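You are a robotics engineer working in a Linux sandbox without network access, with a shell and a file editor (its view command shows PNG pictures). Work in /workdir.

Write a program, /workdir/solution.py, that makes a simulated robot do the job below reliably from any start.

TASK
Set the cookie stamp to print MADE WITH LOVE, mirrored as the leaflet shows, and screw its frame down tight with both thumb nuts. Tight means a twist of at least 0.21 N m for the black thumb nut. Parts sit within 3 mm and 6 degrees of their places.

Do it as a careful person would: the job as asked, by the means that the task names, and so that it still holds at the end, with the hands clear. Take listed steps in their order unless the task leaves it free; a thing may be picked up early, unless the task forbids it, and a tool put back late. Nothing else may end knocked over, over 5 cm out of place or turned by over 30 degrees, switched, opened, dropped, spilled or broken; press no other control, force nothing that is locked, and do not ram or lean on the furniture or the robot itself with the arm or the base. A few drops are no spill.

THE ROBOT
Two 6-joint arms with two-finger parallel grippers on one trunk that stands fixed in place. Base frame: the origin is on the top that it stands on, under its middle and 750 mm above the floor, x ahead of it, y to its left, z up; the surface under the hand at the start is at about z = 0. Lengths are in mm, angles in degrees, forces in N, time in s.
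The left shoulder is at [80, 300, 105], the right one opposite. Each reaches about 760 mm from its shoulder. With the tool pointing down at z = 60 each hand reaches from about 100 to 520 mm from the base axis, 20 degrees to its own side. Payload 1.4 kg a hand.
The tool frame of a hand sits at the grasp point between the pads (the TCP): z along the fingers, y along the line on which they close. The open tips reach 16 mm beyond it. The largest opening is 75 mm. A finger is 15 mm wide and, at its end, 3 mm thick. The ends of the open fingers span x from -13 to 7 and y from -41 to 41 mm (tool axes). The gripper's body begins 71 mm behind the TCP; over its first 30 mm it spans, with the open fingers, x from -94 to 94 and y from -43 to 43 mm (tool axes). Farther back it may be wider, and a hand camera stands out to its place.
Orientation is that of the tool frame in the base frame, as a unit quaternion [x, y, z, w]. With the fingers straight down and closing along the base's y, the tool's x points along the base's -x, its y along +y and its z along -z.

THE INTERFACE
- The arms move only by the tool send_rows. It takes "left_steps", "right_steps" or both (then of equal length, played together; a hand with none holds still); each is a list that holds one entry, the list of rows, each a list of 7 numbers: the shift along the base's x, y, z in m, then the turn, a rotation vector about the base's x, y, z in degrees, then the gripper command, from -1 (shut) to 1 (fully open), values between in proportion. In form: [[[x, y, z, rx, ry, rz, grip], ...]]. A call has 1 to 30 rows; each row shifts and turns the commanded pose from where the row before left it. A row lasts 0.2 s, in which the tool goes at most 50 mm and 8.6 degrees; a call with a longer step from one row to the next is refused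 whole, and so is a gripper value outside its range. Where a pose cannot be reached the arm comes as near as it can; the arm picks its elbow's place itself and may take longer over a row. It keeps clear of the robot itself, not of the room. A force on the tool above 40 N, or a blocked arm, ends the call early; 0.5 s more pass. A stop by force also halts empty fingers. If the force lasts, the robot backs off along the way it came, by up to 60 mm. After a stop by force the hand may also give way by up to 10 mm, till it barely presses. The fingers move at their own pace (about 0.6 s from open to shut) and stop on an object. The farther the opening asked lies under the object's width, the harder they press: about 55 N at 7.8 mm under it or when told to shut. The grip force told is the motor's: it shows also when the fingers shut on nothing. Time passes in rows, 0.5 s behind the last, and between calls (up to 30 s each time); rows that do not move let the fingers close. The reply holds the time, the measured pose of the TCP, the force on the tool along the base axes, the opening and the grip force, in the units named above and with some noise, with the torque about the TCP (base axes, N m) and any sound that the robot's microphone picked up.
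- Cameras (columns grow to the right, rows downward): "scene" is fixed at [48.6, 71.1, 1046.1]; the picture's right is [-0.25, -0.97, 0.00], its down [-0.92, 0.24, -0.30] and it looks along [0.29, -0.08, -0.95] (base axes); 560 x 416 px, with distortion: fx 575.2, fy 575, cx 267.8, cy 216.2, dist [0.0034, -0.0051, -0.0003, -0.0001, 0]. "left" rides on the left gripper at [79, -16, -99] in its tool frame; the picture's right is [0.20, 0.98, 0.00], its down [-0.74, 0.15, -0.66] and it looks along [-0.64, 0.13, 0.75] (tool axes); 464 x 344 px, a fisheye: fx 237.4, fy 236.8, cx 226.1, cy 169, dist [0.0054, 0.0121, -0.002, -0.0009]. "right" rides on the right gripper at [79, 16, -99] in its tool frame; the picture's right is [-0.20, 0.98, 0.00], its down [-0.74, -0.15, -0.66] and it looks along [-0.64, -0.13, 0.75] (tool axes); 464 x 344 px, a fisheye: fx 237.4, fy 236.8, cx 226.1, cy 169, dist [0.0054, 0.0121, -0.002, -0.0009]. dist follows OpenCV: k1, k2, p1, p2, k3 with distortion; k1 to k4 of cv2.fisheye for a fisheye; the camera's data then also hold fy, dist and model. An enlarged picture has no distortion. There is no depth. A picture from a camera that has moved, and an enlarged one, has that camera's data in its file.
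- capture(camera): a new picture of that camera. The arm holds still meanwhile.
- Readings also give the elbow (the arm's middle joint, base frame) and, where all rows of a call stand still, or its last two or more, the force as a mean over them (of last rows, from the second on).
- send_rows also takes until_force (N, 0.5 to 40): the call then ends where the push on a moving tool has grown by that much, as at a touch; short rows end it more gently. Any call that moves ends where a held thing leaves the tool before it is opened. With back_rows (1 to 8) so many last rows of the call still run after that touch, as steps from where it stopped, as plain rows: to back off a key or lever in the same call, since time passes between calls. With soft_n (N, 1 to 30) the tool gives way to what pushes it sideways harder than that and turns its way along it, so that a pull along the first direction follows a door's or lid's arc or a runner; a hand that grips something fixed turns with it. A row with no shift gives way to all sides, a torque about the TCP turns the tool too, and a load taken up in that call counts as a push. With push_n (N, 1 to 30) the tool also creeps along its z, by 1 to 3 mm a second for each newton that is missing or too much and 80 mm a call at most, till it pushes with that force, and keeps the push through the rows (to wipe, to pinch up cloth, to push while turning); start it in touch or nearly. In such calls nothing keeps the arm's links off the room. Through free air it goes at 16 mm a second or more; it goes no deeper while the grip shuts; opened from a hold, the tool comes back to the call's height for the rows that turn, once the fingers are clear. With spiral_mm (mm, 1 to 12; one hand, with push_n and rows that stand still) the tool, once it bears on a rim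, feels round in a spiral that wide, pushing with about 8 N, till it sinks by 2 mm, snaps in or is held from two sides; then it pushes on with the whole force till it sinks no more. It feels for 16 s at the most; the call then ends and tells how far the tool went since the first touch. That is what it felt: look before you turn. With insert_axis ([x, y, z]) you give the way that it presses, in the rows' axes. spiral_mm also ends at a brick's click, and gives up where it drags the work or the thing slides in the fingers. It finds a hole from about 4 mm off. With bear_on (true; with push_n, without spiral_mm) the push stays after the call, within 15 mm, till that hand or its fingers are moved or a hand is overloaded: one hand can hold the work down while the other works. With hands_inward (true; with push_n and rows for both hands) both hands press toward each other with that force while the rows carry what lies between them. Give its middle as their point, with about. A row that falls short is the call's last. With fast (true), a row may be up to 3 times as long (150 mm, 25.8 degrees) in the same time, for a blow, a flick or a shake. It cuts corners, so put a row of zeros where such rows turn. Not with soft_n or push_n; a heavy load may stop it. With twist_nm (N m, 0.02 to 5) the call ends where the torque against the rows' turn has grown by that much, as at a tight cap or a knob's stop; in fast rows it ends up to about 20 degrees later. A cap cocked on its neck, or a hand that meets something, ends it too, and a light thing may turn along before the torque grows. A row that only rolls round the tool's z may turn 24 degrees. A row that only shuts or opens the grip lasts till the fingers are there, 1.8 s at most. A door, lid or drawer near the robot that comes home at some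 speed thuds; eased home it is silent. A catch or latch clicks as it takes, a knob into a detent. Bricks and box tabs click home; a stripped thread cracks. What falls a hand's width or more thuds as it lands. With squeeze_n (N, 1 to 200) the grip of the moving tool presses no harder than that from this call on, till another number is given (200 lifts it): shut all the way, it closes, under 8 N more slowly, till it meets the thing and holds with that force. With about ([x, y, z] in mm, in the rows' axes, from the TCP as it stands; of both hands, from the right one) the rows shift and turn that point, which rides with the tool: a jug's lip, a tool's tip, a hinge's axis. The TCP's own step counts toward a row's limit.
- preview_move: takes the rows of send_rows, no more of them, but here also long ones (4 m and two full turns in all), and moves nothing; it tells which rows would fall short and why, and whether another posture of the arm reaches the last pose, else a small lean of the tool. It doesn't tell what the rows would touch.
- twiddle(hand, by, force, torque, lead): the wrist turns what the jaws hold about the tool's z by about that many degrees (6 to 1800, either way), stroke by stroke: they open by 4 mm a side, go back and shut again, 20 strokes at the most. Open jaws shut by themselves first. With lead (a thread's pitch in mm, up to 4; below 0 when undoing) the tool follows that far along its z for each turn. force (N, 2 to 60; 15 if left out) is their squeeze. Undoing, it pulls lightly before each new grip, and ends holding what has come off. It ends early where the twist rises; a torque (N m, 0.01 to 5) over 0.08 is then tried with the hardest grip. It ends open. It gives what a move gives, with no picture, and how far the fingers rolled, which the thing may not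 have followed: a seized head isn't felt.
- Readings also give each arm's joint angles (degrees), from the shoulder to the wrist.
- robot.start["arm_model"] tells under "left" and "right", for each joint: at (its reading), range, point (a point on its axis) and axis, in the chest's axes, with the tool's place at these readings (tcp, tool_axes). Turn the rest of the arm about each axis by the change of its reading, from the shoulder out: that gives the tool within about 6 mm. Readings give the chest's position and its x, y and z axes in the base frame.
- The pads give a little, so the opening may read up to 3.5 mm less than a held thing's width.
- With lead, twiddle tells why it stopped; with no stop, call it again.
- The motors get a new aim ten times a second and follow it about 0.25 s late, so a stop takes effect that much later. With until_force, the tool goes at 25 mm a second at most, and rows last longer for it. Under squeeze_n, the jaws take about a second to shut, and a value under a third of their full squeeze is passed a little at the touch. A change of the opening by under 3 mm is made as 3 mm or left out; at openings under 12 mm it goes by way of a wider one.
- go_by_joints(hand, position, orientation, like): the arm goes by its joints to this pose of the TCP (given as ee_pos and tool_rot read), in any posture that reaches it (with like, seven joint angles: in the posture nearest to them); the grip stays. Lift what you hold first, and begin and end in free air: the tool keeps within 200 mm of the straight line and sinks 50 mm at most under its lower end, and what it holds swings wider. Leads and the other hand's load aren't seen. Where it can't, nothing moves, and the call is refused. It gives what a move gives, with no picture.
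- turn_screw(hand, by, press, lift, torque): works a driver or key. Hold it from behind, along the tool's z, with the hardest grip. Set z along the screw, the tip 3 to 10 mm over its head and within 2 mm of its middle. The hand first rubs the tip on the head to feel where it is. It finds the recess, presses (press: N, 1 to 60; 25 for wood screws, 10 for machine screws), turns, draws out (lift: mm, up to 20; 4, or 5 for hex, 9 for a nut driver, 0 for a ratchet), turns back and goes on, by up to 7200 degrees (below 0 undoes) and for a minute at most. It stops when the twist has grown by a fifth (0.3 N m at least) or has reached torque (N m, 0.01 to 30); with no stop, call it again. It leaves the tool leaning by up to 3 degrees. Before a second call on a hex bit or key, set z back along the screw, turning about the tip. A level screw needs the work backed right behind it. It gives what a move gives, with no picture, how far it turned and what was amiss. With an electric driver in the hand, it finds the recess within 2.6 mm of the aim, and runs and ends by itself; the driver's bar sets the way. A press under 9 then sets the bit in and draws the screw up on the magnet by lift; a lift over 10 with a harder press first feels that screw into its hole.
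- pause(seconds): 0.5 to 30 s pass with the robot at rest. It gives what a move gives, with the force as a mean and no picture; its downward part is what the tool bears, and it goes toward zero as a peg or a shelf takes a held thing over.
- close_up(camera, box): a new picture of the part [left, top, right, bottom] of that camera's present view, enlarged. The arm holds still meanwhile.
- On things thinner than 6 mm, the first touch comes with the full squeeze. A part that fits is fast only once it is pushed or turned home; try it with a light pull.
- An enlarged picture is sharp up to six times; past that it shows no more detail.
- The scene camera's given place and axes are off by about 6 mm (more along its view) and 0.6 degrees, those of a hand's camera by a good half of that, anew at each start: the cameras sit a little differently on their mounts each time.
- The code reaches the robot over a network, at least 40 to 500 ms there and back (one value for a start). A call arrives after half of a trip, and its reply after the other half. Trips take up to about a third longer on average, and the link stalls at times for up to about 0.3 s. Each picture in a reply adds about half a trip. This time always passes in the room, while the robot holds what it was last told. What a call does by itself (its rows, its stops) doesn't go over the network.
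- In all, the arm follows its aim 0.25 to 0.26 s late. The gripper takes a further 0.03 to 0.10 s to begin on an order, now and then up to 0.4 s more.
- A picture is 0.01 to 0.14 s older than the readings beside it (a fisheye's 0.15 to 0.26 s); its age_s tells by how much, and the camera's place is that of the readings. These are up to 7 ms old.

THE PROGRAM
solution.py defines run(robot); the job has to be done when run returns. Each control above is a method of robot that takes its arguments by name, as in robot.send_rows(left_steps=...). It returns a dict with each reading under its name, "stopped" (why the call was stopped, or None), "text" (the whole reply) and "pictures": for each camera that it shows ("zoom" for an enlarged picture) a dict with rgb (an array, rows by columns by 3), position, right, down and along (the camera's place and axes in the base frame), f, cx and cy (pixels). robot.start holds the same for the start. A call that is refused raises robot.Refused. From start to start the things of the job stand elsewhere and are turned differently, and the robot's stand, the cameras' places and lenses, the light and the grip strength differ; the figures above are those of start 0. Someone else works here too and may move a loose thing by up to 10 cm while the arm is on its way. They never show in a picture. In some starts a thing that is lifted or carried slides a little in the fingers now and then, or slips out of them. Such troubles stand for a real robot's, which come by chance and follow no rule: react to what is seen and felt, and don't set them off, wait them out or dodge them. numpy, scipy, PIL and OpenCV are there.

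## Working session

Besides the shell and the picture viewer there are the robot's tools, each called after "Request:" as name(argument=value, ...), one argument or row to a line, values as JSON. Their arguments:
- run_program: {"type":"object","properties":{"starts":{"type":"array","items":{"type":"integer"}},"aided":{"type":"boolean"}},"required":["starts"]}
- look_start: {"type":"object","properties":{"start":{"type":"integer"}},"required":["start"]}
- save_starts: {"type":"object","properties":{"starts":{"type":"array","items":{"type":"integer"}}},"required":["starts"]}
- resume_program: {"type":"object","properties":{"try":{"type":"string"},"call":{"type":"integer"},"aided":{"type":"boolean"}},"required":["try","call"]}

Start 0 reads:
time: 0.0
left_ee_pos: [396.9, 294.5, 118.1]
left_tool_rot: [-0.002, 1.0, -0.006, -0.002]
left_wrist_force: [-0.2, 0.1, -1.8]
left_ft_torque: [0.0, -0.02, 0.01]
left_finger_gap: 75.0
left_grasp_force: 0.1
left_joint angles: [0.5, 24.6, 0.0, 76.2, 79.5, 89.3, 0.7]
left_elbow: [190.1, 299.1, 345.2]
right_ee_pos: [398.5, -294.0, 125.6]
right_tool_rot: [0.003, 1.0, 0.006, -0.003]
right_wrist_force: [-0.6, -0.7, 0.1]
right_ft_torque: [0.0, -0.01, 0.01]
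right_finger_gap: 75.0
right_grasp_force: 0.1
right_joint angles: [0.5, 25.3, 0.0, 73.5, 81.6, 89.3, 0.9]
right_elbow: [193.0, -299.0, 344.1]
chest position: [0.1, -0.1, 105.0]
chest axes: [[1.0, 0.0, 0.0], [0.0, 1.0, 0.0], [0.0, 0.0, 1.0]]
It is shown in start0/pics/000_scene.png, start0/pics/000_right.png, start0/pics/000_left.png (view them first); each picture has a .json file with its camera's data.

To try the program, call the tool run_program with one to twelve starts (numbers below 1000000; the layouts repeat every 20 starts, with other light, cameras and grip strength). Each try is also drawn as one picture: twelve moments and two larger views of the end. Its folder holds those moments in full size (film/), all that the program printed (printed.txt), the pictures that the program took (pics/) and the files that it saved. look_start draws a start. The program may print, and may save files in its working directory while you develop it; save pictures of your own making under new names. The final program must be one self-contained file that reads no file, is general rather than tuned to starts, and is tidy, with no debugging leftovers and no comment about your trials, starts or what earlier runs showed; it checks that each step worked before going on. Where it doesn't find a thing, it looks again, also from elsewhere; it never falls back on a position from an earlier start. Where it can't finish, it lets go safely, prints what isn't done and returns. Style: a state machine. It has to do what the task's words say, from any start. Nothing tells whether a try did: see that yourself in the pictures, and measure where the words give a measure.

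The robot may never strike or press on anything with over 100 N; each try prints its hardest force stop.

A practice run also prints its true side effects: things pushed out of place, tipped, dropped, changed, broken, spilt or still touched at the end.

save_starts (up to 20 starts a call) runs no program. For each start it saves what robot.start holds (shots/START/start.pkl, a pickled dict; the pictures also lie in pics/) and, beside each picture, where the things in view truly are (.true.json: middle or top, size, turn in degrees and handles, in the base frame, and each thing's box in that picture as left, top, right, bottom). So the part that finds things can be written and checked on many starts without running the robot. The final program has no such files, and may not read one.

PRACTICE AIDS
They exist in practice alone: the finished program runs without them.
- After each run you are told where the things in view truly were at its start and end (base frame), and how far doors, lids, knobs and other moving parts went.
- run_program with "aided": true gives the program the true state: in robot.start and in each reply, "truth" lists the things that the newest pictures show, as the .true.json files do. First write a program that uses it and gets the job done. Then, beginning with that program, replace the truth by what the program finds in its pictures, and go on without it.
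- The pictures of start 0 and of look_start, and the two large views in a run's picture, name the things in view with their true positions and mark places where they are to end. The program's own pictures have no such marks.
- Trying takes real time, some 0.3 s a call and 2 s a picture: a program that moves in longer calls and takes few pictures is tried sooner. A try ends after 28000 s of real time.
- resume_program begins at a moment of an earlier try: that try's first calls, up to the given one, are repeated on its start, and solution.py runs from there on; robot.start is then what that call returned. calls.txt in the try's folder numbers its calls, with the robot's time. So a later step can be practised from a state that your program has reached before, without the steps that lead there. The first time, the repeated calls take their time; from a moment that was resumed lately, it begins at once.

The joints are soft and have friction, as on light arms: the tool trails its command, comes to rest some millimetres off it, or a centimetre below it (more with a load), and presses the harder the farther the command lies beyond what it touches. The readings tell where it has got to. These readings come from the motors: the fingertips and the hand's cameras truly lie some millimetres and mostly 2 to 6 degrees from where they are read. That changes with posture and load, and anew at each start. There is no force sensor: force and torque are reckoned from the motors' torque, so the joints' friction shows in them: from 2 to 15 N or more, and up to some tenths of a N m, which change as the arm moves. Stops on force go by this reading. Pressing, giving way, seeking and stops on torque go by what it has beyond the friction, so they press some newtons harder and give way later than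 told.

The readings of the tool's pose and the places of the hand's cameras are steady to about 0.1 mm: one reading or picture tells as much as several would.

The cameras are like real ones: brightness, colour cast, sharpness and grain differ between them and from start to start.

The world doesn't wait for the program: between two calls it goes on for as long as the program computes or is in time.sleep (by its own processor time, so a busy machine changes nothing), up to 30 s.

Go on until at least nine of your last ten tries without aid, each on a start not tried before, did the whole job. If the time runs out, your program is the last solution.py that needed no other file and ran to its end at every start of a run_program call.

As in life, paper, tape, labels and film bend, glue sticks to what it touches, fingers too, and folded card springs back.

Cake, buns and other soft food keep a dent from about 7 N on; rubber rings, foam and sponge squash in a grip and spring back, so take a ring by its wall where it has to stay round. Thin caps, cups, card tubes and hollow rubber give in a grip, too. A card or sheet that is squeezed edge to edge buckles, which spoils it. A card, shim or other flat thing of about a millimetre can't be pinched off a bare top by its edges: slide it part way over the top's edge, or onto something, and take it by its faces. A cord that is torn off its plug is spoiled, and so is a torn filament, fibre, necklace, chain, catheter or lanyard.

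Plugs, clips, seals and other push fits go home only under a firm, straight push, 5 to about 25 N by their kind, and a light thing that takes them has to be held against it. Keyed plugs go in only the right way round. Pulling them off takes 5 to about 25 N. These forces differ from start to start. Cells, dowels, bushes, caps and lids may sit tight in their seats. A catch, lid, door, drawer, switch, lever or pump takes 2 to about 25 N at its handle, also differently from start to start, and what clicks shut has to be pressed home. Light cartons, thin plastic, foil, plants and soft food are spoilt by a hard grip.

```bash
cd /workdir && ls -laR . | head -50 && cat start0/pics/*.json && nproc && python3 -c "import cv2, scipy, numpy; print(cv2.__version__, scipy.__version__, numpy.__version__)"
```

```text
.:
total 16
drwxr-xr-x  4 agent agent 4096 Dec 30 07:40 .
drwxr-xr-x 22 root  root  4096 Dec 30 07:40 ..
drwxr-xr-x  2 agent agent 4096 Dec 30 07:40 pics
drwxr-xr-x  3 agent agent 4096 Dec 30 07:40 start0

./pics:
total 8
drwxr-xr-x 2 agent agent 4096 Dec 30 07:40 .
drwxr-xr-x 4 agent agent 4096 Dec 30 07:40 ..

./start0:
total 12
drwxr-xr-x 3 agent agent 4096 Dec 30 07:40 .
drwxr-xr-x 4 agent agent 4096 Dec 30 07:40 ..
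drwxr-xr-x 2 agent agent 4096 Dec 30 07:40 pics

./start0/pics:
total 768
drwxr-xr-x 2 agent agent   4096 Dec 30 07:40 .
drwxr-xr-x 3 agent agent   4096 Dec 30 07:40 ..
-rw-r--r-- 1 agent agent    270 Jan  1  1970 000_left.json
-rw-r--r-- 1 agent agent 219112 Jan  1  1970 000_left.png
-rw-r--r-- 1 agent agent    272 Jan  1  1970 000_right.json
-rw-r--r-- 1 agent agent 206124 Jan  1  1970 000_right.png
-rw-r--r-- 1 agent agent    274 Jan  1  1970 000_scene.json
-rw-r--r-- 1 agent agent 334826 Jan  1  1970 000_scene.png
{"position": [318.4, 278.7, 218.1], "right": [-0.2056, 0.9786, -0.01], "down": [0.7409, 0.1624, 0.6517], "along": [0.6395, 0.1267, -0.7584], "f": 237.4, "cx": 226.1, "cy": 169.0, "fy": 236.8, "dist": [0.0054, 0.0121, -0.002, -0.0009], "model": "fisheye", "age_s": 0.194}{"position": [319.8, -279.2, 225.6], "right": [0.2105, 0.9775, 0.0109], "down": [0.7419, -0.167, 0.6494], "along": [0.6367, -0.1286, -0.7604], "f": 237.4, "cx": 226.1, "cy": 169.0, "fy": 236.8, "dist": [0.0054, 0.0121, -0.002, -0.0009], "model": "fisheye", "age_s": 0.213}{"position": [48.6, 71.1, 1046.1], "right": [-0.2496, -0.9683, 0.0], "down": [-0.9227, 0.2379, -0.3033], "along": [0.2937, -0.0757, -0.9529], "f": 575.2, "cx": 267.8, "cy": 216.2, "fy": 575.0, "dist": [0.0034, -0.0051, -0.0003, -0.0001, 0], "model": "radial", "age_s": 0.12}2
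4.12.0 1.16.1 2.3.5
```

View /workdir/start0/pics/000_scene.png

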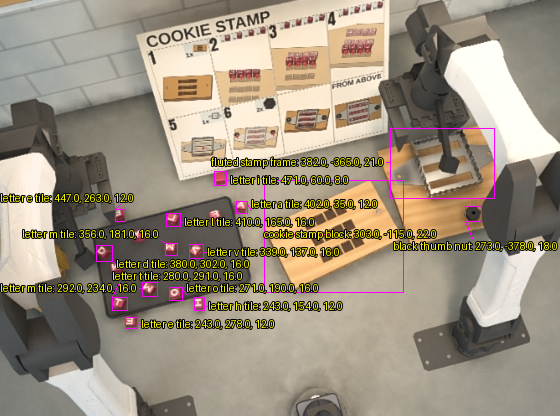

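View /workdir/start0/pics/000_right.png

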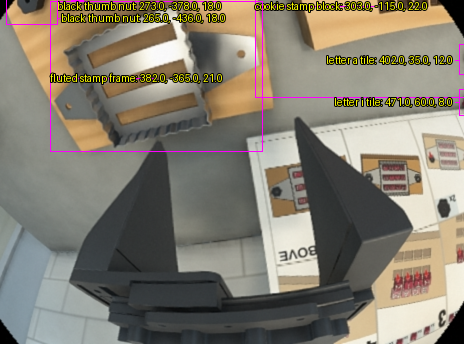

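View /workdir/start0/pics/000_left.png

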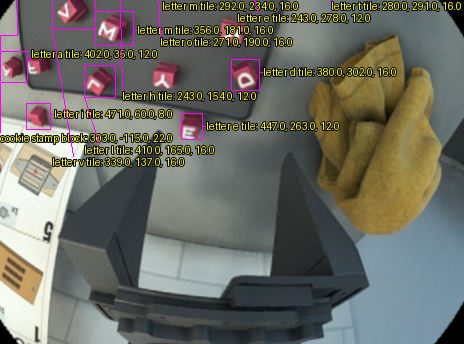

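Request:
save_starts(
  starts=[0,1,2,3,4,5,6,7,8,9,10,11,12,13,14,15,16,17,18,19],
)

```text
shots/0: start.pkl, pics/000_scene.true.json, pics/000_right.true.json, pics/000_left.true.json
shots/1: start.pkl, pics/000_scene.true.json, pics/000_right.true.json, pics/000_left.true.json
shots/2: start.pkl, pics/000_scene.true.json, pics/000_right.true.json, pics/000_left.true.json
shots/3: start.pkl, pics/000_scene.true.json, pics/000_right.true.json, pics/000_left.true.json
shots/4: start.pkl, pics/000_scene.true.json, pics/000_right.true.json, pics/000_left.true.json
shots/5: start.pkl, pics/000_scene.true.json, pics/000_right.true.json, pics/000_left.true.json
shots/6: start.pkl, pics/000_scene.true.json, pics/000_right.true.json, pics/000_left.true.json
shots/7: start.pkl, pics/000_scene.true.json, pics/000_right.true.json, pics/000_left.true.json
shots/8: start.pkl, pics/000_scene.true.json, pics/000_right.true.json, pics/000_left.true.json
shots/9: start.pkl, pics/000_scene.true.json, pics/000_right.true.json, pics/000_left.true.json
shots/10: start.pkl, pics/000_scene.true.json, pics/000_right.true.json, pics/000_left.true.json
shots/11: start.pkl, pics/000_scene.true.json, pics/000_right.true.json, pics/000_left.true.json
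shots/12: start.pkl, pics/000_scene.true.json, pics/000_right.true.json, pics/000_left.true.json
shots/13: start.pkl, pics/000_scene.true.json, pics/000_right.true.json, pics/000_left.true.json
shots/14: start.pkl, pics/000_scene.true.json, pics/000_right.true.json, pics/000_left.true.json
shots/15: start.pkl, pics/000_scene.true.json, pics/000_right.true.json, pics/000_left.true.json
shots/16: start.pkl, pics/000_scene.true.json, pics/000_right.true.json, pics/000_left.true.json
shots/17: start.pkl, pics/000_scene.true.json, pics/000_right.true.json, pics/000_left.true.json
shots/18: start.pkl, pics/000_scene.true.json, pics/000_right.true.json, pics/000_left.true.json
shots/19: start.pkl, pics/000_scene.true.json, pics/000_right.true.json, pics/000_left.true.json
```

```bash
cd /workdir && ls -la shots/0 shots/0/pics && cat shots/0/pics/*.true.json && python3 -c "
import pickle
d=pickle.load(open('shots/0/start.pkl','rb'))
for k,v in d.items():
    if k=='pictures':
        for c,p in v.items(): print(c,{a:(b if a!='rgb' else b.shape) for a,b in p.items()})
    else: print(k,v)
"; pip list 2>/dev/null; free -g
```

```text
shots/0:
total 1636
drwxr-xr-x  3 agent agent    4096 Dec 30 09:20 .
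drwxr-xr-x 22 agent agent    4096 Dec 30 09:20 ..
drwxr-xr-x  2 agent agent    4096 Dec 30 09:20 pics
-rw-r--r--  1 agent agent 1661545 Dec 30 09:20 start.pkl

shots/0/pics:
total 752
drwxr-xr-x 2 agent agent   4096 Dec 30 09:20 .
drwxr-xr-x 3 agent agent   4096 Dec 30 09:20 ..
-rw-r--r-- 1 agent agent    270 Jan  1  1970 000_left.json
-rw-r--r-- 1 agent agent 206188 Jan  1  1970 000_left.png
-rw-r--r-- 1 agent agent   2633 Jan  1  1970 000_left.true.json
-rw-r--r-- 1 agent agent    272 Jan  1  1970 000_right.json
-rw-r--r-- 1 agent agent 204349 Jan  1  1970 000_right.png
-rw-r--r-- 1 agent agent   2438 Jan  1  1970 000_right.true.json
-rw-r--r-- 1 agent agent    274 Jan  1  1970 000_scene.json
-rw-r--r-- 1 agent agent 323545 Jan  1  1970 000_scene.png
-rw-r--r-- 1 agent agent   2710 Jan  1  1970 000_scene.true.json
{"time_s": 0.0, "things": [{"name": "cookie stamp block", "centre": [303.0, -115.0, 22.0], "size": [220.0, 125.0, 44.0], "yaw": -80.0, "tilt": 0, "foot_top_z": [0.0, 44.0], "box": [-27, -25, 17, 35]}, {"name": "letter m tile", "centre": [292.0, 234.0, 16.0], "size": [18.0, 18.0, 24.0], "yaw": 45.0, "tilt": 0, "foot_top_z": [4.0, 28.0], "box": [162, -58, 203, -23]}, {"name": "letter a tile", "centre": [402.0, 35.0, 12.0], "size": [18.0, 18.0, 24.0], "yaw": -114.0, "tilt": 0, "foot_top_z": [0.0, 24.0], "box": [-1, 51, 27, 82]}, {"name": "letter d tile", "centre": [380.0, 302.0, 16.0], "size": [18.0, 18.0, 24.0], "yaw": 39.0, "tilt": 0, "foot_top_z": [4.0, 28.0], "box": [231, 59, 259, 90]}, {"name": "letter e tile", "centre": [243.0, 278.0, 12.0], "size": [18.0, 18.0, 24.0], "yaw": -104.0, "tilt": 0, "foot_top_z": [0.0, 24.0], "box": [237, -103, 277, -69]}, {"name": "letter m tile", "centre": [356.0, 181.0, 16.0], "size": [18.0, 18.0, 24.0], "yaw": 70.0, "tilt":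 0, "foot_top_z": [4.0, 28.0], "box": [95, 11, 133, 45]}, {"name": "letter i tile", "centre": [471.0, 60.0, 8.0], "size": [18.0, 18.0, 24.0], "yaw": -96.0, "tilt": 99, "foot_top_z": [-2.0, 19.0], "box": [26, 103, 50, 129]}, {"name": "letter t tile", "centre": [280.0, 291.0, 16.0], "size": [18.0, 18.0, 24.0], "yaw": -119.0, "tilt": 0, "foot_top_z": [4.0, 28.0], "box": [243, -59, 282, -24]}, {"name": "letter h tile", "centre": [243.0, 154.0, 12.0], "size": [18.0, 18.0, 24.0], "yaw": 169.0, "tilt": 0, "foot_top_z": [0.0, 24.0], "box": [87, -91, 118, -74]}, {"name": "letter l tile", "centre": [410.0, 165.0, 16.0], "size": [18.0, 18.0, 24.0], "yaw": -123.0, "tilt": 0, "foot_top_z": [4.0, 28.0], "box": [84, 65, 115, 97]}, {"name": "letter o tile", "centre": [271.0, 190.0, 16.0], "size": [18.0, 18.0, 24.0], "yaw": 89.0, "tilt": 0, "foot_top_z": [4.0, 28.0], "box": [106, -85, 156, -47]}, {"name": "letter v tile", "centre": [339.0, 137.0, 16.0], "size": [18.0, 18.0, 24.0], "yaw": 129.0, "tilt": 0, "foot_top_z": [4.0, 28.0], "box": [52, -9, 95, 29]}, {"name": "letter e tile", "centre": [447.0, 263.0, 12.0], "size": [18.0, 18.0, 24.0], "yaw": -88.0, "tilt": 0, "foot_top_z": [0.0, 24.0], "box": [181, 113, 202, 139]}, {"name": "fluted stamp frame", "centre": [382.0, -365.0, 21.0], "size": [212.0, 112.0, 21.0], "yaw": -90.0, "tilt": 0, "foot_top_z": [10.0, 31.0]}, {"name": "black thumb nut", "centre": [273.0, -378.0, 18.0], "size": [28.0, 24.0, 15.0], "yaw": 142.0, "tilt": 0, "foot_top_z": [10.0, 25.0]}, {"name": "black thumb nut", "centre": [265.0, -436.0, 18.0], "size": [28.0, 24.0, 15.0], "yaw": -105.0, "tilt": 0, "foot_top_z": [10.0, 25.0]}]}{"time_s": 0.0, "things": [{"name": "cookie stamp block", "centre": [303.0, -115.0, 22.0], "size": [220.0, 125.0, 44.0], "yaw": -80.0, "tilt":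 0, "foot_top_z": [0.0, 44.0], "box": [255, -104, 495, 97]}, {"name": "letter m tile", "centre": [292.0, 234.0, 16.0], "size": [18.0, 18.0, 24.0], "yaw": 45.0, "tilt": 0, "foot_top_z": [4.0, 28.0]}, {"name": "letter a tile", "centre": [402.0, 35.0, 12.0], "size": [18.0, 18.0, 24.0], "yaw": -114.0, "tilt": 0, "foot_top_z": [0.0, 24.0], "box": [459, 44, 487, 74]}, {"name": "letter d tile", "centre": [380.0, 302.0, 16.0], "size": [18.0, 18.0, 24.0], "yaw": 39.0, "tilt": 0, "foot_top_z": [4.0, 28.0]}, {"name": "letter e tile", "centre": [243.0, 278.0, 12.0], "size": [18.0, 18.0, 24.0], "yaw": -104.0, "tilt": 0, "foot_top_z": [0.0, 24.0]}, {"name": "letter m tile", "centre": [356.0, 181.0, 16.0], "size": [18.0, 18.0, 24.0], "yaw": 70.0, "tilt": 0, "foot_top_z": [4.0, 28.0]}, {"name": "letter i tile", "centre": [471.0, 60.0, 8.0], "size": [18.0, 18.0, 24.0], "yaw": -96.0, "tilt": 99, "foot_top_z": [-2.0, 19.0], "box": [459, 89, 481, 115]}, {"name": "letter t tile", "centre": [280.0, 291.0, 16.0], "size": [18.0, 18.0, 24.0], "yaw": -119.0, "tilt": 0, "foot_top_z": [4.0, 28.0]}, {"name": "letter h tile", "centre": [243.0, 154.0, 12.0], "size": [18.0, 18.0, 24.0], "yaw": 169.0, "tilt": 0, "foot_top_z": [0.0, 24.0]}, {"name": "letter l tile", "centre": [410.0, 165.0, 16.0], "size": [18.0, 18.0, 24.0], "yaw": -123.0, "tilt": 0, "foot_top_z": [4.0, 28.0]}, {"name": "letter o tile", "centre": [271.0, 190.0, 16.0], "size": [18.0, 18.0, 24.0], "yaw": 89.0, "tilt": 0, "foot_top_z": [4.0, 28.0]}, {"name": "letter v tile", "centre": [339.0, 137.0, 16.0], "size": [18.0, 18.0, 24.0], "yaw": 129.0, "tilt": 0, "foot_top_z": [4.0, 28.0]}, {"name": "letter e tile", "centre": [447.0, 263.0, 12.0], "size": [18.0, 18.0, 24.0], "yaw": -88.0, "tilt": 0, "foot_top_z": [0.0, 24.0]}, {"name": "fluted stamp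 frame", "centre": [382.0, -365.0, 21.0], "size": [212.0, 112.0, 21.0], "yaw": -90.0, "tilt": 0, "foot_top_z": [10.0, 31.0], "box": [50, 1, 262, 151]}, {"name": "black thumb nut", "centre": [273.0, -378.0, 18.0], "size": [28.0, 24.0, 15.0], "yaw": 142.0, "tilt": 0, "foot_top_z": [10.0, 25.0], "box": [57, -49, 110, -1]}, {"name": "black thumb nut", "centre": [265.0, -436.0, 18.0], "size": [28.0, 24.0, 15.0], "yaw": -105.0, "tilt": 0, "foot_top_z": [10.0, 25.0], "box": [6, -28, 57, 24]}]}{"time_s": 0.0, "things": [{"name": "cookie stamp block", "centre": [303.0, -115.0, 22.0], "size": [220.0, 125.0, 44.0], "yaw": -80.0, "tilt": 0, "foot_top_z": [0.0, 44.0], "box": [264, 180, 403, 292]}, {"name": "letter m tile", "centre": [292.0, 234.0, 16.0], "size": [18.0, 18.0, 24.0], "yaw": 45.0, "tilt": 0, "foot_top_z": [4.0, 28.0], "box": [142, 282, 157, 296]}, {"name": "letter a tile", "centre": [402.0, 35.0, 12.0], "size": [18.0, 18.0, 24.0], "yaw": -114.0, "tilt": 0, "foot_top_z": [0.0, 24.0], "box": [236, 201, 247, 213]}, {"name": "letter d tile", "centre": [380.0, 302.0, 16.0], "size": [18.0, 18.0, 24.0], "yaw": 39.0, "tilt": 0, "foot_top_z": [4.0, 28.0], "box": [96, 245, 112, 261]}, {"name": "letter e tile", "centre": [243.0, 278.0, 12.0], "size": [18.0, 18.0, 24.0], "yaw": -104.0, "tilt": 0, "foot_top_z": [0.0, 24.0], "box": [125, 317, 137, 328]}, {"name": "letter m tile", "centre": [356.0, 181.0, 16.0], "size": [18.0, 18.0, 24.0], "yaw": 70.0, "tilt": 0, "foot_top_z": [4.0, 28.0], "box": [165, 243, 177, 255]}, {"name": "letter i tile", "centre": [471.0, 60.0, 8.0], "size": [18.0, 18.0, 24.0], "yaw": -96.0, "tilt": 99, "foot_top_z": [-2.0, 19.0], "box": [214, 171, 226, 185]}, {"name": "letter t tile", "centre": [280.0, 291.0, 16.0], "size": [18.0, 18.0, 24.0], "yaw": -119.0, "tilt":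 0, "foot_top_z": [4.0, 28.0], "box": [112, 297, 127, 310]}, {"name": "letter h tile", "centre": [243.0, 154.0, 12.0], "size": [18.0, 18.0, 24.0], "yaw": 169.0, "tilt": 0, "foot_top_z": [0.0, 24.0], "box": [194, 297, 204, 310]}, {"name": "letter l tile", "centre": [410.0, 165.0, 16.0], "size": [18.0, 18.0, 24.0], "yaw": -123.0, "tilt": 0, "foot_top_z": [4.0, 28.0], "box": [166, 213, 180, 226]}, {"name": "letter o tile", "centre": [271.0, 190.0, 16.0], "size": [18.0, 18.0, 24.0], "yaw": 89.0, "tilt": 0, "foot_top_z": [4.0, 28.0], "box": [169, 287, 182, 300]}, {"name": "letter v tile", "centre": [339.0, 137.0, 16.0], "size": [18.0, 18.0, 24.0], "yaw": 129.0, "tilt": 0, "foot_top_z": [4.0, 28.0], "box": [189, 244, 203, 258]}, {"name": "letter e tile", "centre": [447.0, 263.0, 12.0], "size": [18.0, 18.0, 24.0], "yaw": -88.0, "tilt": 0, "foot_top_z": [0.0, 24.0], "box": [115, 209, 125, 221]}, {"name": "fluted stamp frame", "centre": [382.0, -365.0, 21.0], "size": [212.0, 112.0, 21.0], "yaw": -90.0, "tilt": 0, "foot_top_z": [10.0, 31.0], "box": [390, 128, 494, 198]}, {"name": "black thumb nut", "centre": [273.0, -378.0, 18.0], "size": [28.0, 24.0, 15.0], "yaw": 142.0, "tilt": 0, "foot_top_z": [10.0, 25.0], "box": [465, 206, 481, 221]}, {"name": "black thumb nut", "centre": [265.0, -436.0, 18.0], "size": [28.0, 24.0, 15.0], "yaw": -105.0, "tilt": 0, "foot_top_z": [10.0, 25.0]}]}stopped None
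text time: 0.0
left_ee_pos: [396.9, 294.5, 118.1]
left_tool_rot: [-0.002, 1.0, -0.006, -0.002]
left_wrist_force: [-0.2, 0.1, -1.8]
left_ft_torque: [0.0, -0.02, 0.01]
left_finger_gap: 75.0
left_grasp_force: 0.1
left_joint angles: [0.5, 24.6, 0.0, 76.2, 79.5, 89.3, 0.7]
left_elbow: [190.1, 299.1, 345.2]
right_ee_pos: [398.5, -294.0, 125.6]
right_tool_rot: [0.003, 1.0, 0.006, -0.003]
right_wrist_force: [-0.6, -0.7, 0.1]
right_ft_torque: [0.0, -0.01, 0.01]
right_finger_gap: 75.0
right_grasp_force: 0.1
right_joint angles: [0.5, 25.3, 0.0, 73.5, 81.6, 89.3, 0.9]
right_elbow: [193.0, -299.0, 344.1]
chest position: [0.1, -0.1, 105.0]
chest axes: [[1.0, 0.0, 0.0], [0.0, 1.0, 0.0], [0.0, 0.0, 1.0]]
time 0.0
left_ee_pos [396.9, 294.5, 118.1]
left_tool_rot [-0.002, 1.0, -0.006, -0.002]
left_wrist_force [-0.2, 0.1, -1.8]
left_ft_torque [0.0, -0.02, 0.01]
left_finger_gap 75.0
left_grasp_force 0.1
left_joint angles [0.5, 24.6, 0.0, 76.2, 79.5, 89.3, 0.7]
left_elbow [190.1, 299.1, 345.2]
right_ee_pos [398.5, -294.0, 125.6]
right_tool_rot [0.003, 1.0, 0.006, -0.003]
right_wrist_force [-0.6, -0.7, 0.1]
right_ft_torque [0.0, -0.01, 0.01]
right_finger_gap 75.0
right_grasp_force 0.1
right_joint angles [0.5, 25.3, 0.0, 73.5, 81.6, 89.3, 0.9]
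right_elbow [193.0, -299.0, 344.1]
chest position [0.1, -0.1, 105.0]
chest axes [[1.0, 0.0, 0.0], [0.0, 1.0, 0.0], [0.0, 0.0, 1.0]]
scene {'position': array([  48.6,   71.1, 1046.1]), 'right': array([-0.2496, -0.9683,  0.    ]), 'down': array([-0.9227,  0.2379, -0.3033]), 'along': array([ 0.2937, -0.0757, -0.9529]), 'f': 575.2, 'cx': 267.8, 'cy': 216.2, 'fy': 575.0, 'dist': array([ 0.0034, -0.0051, -0.0003, -0.0001,  0.    ]), 'model': 'radial', 'age_s': 0.12, 'rgb': (416, 560, 3)}
right {'position': array([ 319.8, -279.2,  225.6]), 'right': array([0.2105, 0.9775, 0.0109]), 'down': array([ 0.7419, -0.167 ,  0.6494]), 'along': array([ 0.6367, -0.1286, -0.7604]), 'f': 237.4, 'cx': 226.1, 'cy': 169.0, 'fy': 236.8, 'dist': array([ 0.0054,  0.0121, -0.002 , -0.0009]), 'model': 'fisheye', 'age_s': 0.213, 'rgb': (344, 464, 3)}
left {'position': array([318.4, 278.7, 218.1]), 'right': array([-0.2056,  0.9786, -0.01  ]), 'down': array([0.7409, 0.1624, 0.6517]), 'along': array([ 0.6395,  0.1267, -0.7584]), 'f': 237.4, 'cx': 226.1, 'cy': 169.0, 'fy': 236.8, 'dist': array([ 0.0054,  0.0121, -0.002 , -0.0009]), 'model': 'fisheye', 'age_s': 0.194, 'rgb': (344, 464, 3)}
arm_model {'left': {'at': [0.51, 24.61, 0.0, 76.17, 79.45, 89.33, 0.72], 'range': [[-148.0, 173.0], [-88.0, 118.0], [0.0, 0.0], [2.0, 175.0], [-88.0, 88.0], [2.0, 178.0], [-118.0, 118.0]], 'point': [[60.0, 300.0, -40.9], [80.0, 299.8, 0.0], [80.0, 299.8, 0.0], [189.9, 298.8, 240.1], [441.8, 296.6, 253.2], [481.0, 296.2, 179.0], [441.4, 296.2, 143.9]], 'axis': [[0.0, 0.0, -1.0], [0.009, 1.0, 0.0], [0.0, 0.0, 0.0], [0.009, 1.0, 0.0], [0.009, 1.0, 0.0], [1.0, -0.009, -0.004], [0.0041, 0.0116, 0.9999]], 'slides': [False, False, False, False, False, False, False], 'tcp': [396.8, 294.5, 13.1], 'tool_axes': [[-1.0, -0.0036, 0.0042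], [-0.0036, 0.9999, -0.0116], [-0.0041, -0.0116, -0.9999]]}, 'right': {'at': [0.52, 25.3, 0.0, 73.53, 81.56, 89.27, 0.91], 'range': [[-148.0, 173.0], [-88.0, 118.0], [0.0, 0.0], [2.0, 175.0], [-88.0, 88.0], [2.0, 178.0], [-118.0, 118.0]], 'point': [[60.0, -300.0, -40.9], [80.0, -299.8, 0.0], [80.0, -299.8, 0.0], [192.8, -298.8, 238.7], [444.1, -296.5, 260.4], [483.1, -296.2, 186.2], [443.4, -296.1, 151.1]], 'axis': [[0.0, 0.0, 1.0], [-0.009, 1.0, 0.0], [0.0, 0.0, 0.0], [-0.009, 1.0, 0.0], [-0.009, 1.0, 0.0], [-0.9999, -0.009, 0.0067], [-0.0068, 0.0126, -0.9999]], 'slides': [False, False, False, False, False, False, False], 'tcp': [398.5, -294.1, 20.5], 'tool_axes': [[-1.0, 0.0069, 0.0069], [0.007, 0.9999, 0.0126], [-0.0068, 0.0126, -0.9999]]}}
               total        used        free      shared  buff/cache   available
Mem:               3           0           3           0           0           3
Swap:              0           0           0
```

```bash
cd /workdir && mkdir -p view && python3 -c "
from PIL import Image
import numpy as np
for g in range(4):
    W=Image.new('RGB',(560*3,416*2))
    for i in range(6):
        s=g*6+i
        if s<20: W.paste(Image.open(f'shots/{s}/pics/000_scene.png'),((i%3)*560,(i//3)*416))
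    W.save(f'view/m{g}.png')
Image.open('shots/0/pics/000_scene.png').resize((1680,1248),Image.LANCZOS).save('view/s0.png')
"; python3 -m pip list 2>/dev/null; python3 -V; python3 -c "help('modules')" 2>/dev/null | head -120; which gcc g++ cc
```

```text
Python 3.13.15

Please wait a moment while I gather a list of all available modules...

OpenGL              _stat               fcntl               readline
PIL                 _statistics         filecmp             reprlib
__future__          _string             fileinput           resource
__hello__           _strptime           fnmatch             rlcompleter
__phello__          _struct             fractions           robot_link
_abc                _suggestions        fsspec              runpy
_aix_support        _symtable           ftplib              sched
_android_support    _sysconfig          functools           scipy
_apple_support      _sysconfigdata__linux_x86_64-linux-gnu gc                  secrets
_ast                _testbuffer         genericpath         select
_asyncio            _testcapi           getopt              selectors
_bisect             _testclinic         getpass             shelve
_blake2             _testclinic_limited gettext             shlex
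_bz2                _testexternalinspection glfw                shutil
_codecs             _testimportmultiple glob                signal
_codecs_cn          _testinternalcapi   graphlib            site
_codecs_hk          _testlimitedcapi    grp                 smtplib
_codecs_iso2022     _testmultiphase     gzip                socket
_codecs_jp          _testsinglephase    hashlib             socketserver
_codecs_kr          _thread             heapq               sqlite3
_codecs_tw          _threading_local    hmac                sre_compile
_collections        _tokenize           html                sre_constants
_collections_abc    _tracemalloc        http                sre_parse
_colorize           _typing             idlelib             ssl
_compat_pickle      _uuid               imaplib             stat
_compression        _warnings           importlib           statistics
_contextvars        _weakref            importlib_resources string
_csv                _weakrefset         inspect             stringprep
_ctypes             _xxtestfuzz         io                  struct
_ctypes_test        _zoneinfo           ipaddress           subprocess
_curses             abc                 itertools           symtable
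_curses_panel       absl                json                sys
_datetime           antigravity         keyword             sysconfig
_dbm                argparse            linecache           syslog
_decimal            array               locale              tabnanny
_elementtree        ast                 logging             tarfile
_functools          asyncio             lzma                tempfile
_gdbm               atexit              mailbox             termios
_hashlib            base64              marshal             test
_heapq              bdb                 math                textwrap
_imp                binascii            mimetypes           this
_interpchannels     bisect              mmap                threading
_interpqueues       builtins            modulefinder        time
_interpreters       bz2                 mujoco              timeit
_io                 cProfile            multiprocessing     tkinter
_ios_support        calendar            netrc               token
_json               cmath               ntpath              tokenize
_locale             cmd                 nturl2path          tomllib
_lsprof             code                numbers             trace
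_lzma               codecs              numpy               traceback
_markupbase         codeop              opcode              tracemalloc
_md5                collections         operator            tty
_multibytecodec     colorsys            optparse            turtle
_multiprocessing    compileall          os                  turtledemo
_opcode             concurrent          pathlib             types
_opcode_metadata    configparser        pdb                 typing
_operator           contextlib          pickle              typing_extensions
_osx_support        contextvars         pickletools         unicodedata
_pickle             copy                pkgutil             unittest
_posixshmem         copyreg             platform            urllib
_posixsubprocess    csv                 plistlib            uuid
_py_abc             ctypes              poplib              venv
_pydatetime         curses              posix               warnings
_pydecimal          cv2                 posixpath           wave
_pyio               dataclasses         pprint              weakref
_pylong             datetime            profile             webbrowser
_pyrepl             dbm                 pstats              wsgiref
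_queue              decimal             pty                 xml
_random             difflib             pwd                 xmlrpc
_sha1               dis                 py_compile          xxlimited
_sha2               doctest             pyclbr              xxlimited_35
_sha3               email               pydoc               xxsubtype
_signal             encodings           pydoc_data          zipapp
_sitebuiltins       ensurepip           pyexpat             zipfile
_socket             enum                queue               zipimport
_sqlite3            errno               quopri              zipp
_sre                etils               random              zlib
_ssl                faulthandler        re                  zoneinfo

Enter any module name to get more help.  Or, type "modules spam" to search
for modules whose name or summary contain the string "spam".
which: no gcc in (/usr/local/sbin:/usr/local/bin:/usr/sbin:/usr/bin:/sbin:/bin)
which: no g++ in (/usr/local/sbin:/usr/local/bin:/usr/sbin:/usr/bin:/sbin:/bin)
which: no cc in (/usr/local/sbin:/usr/local/bin:/usr/sbin:/usr/bin:/sbin:/bin)
```

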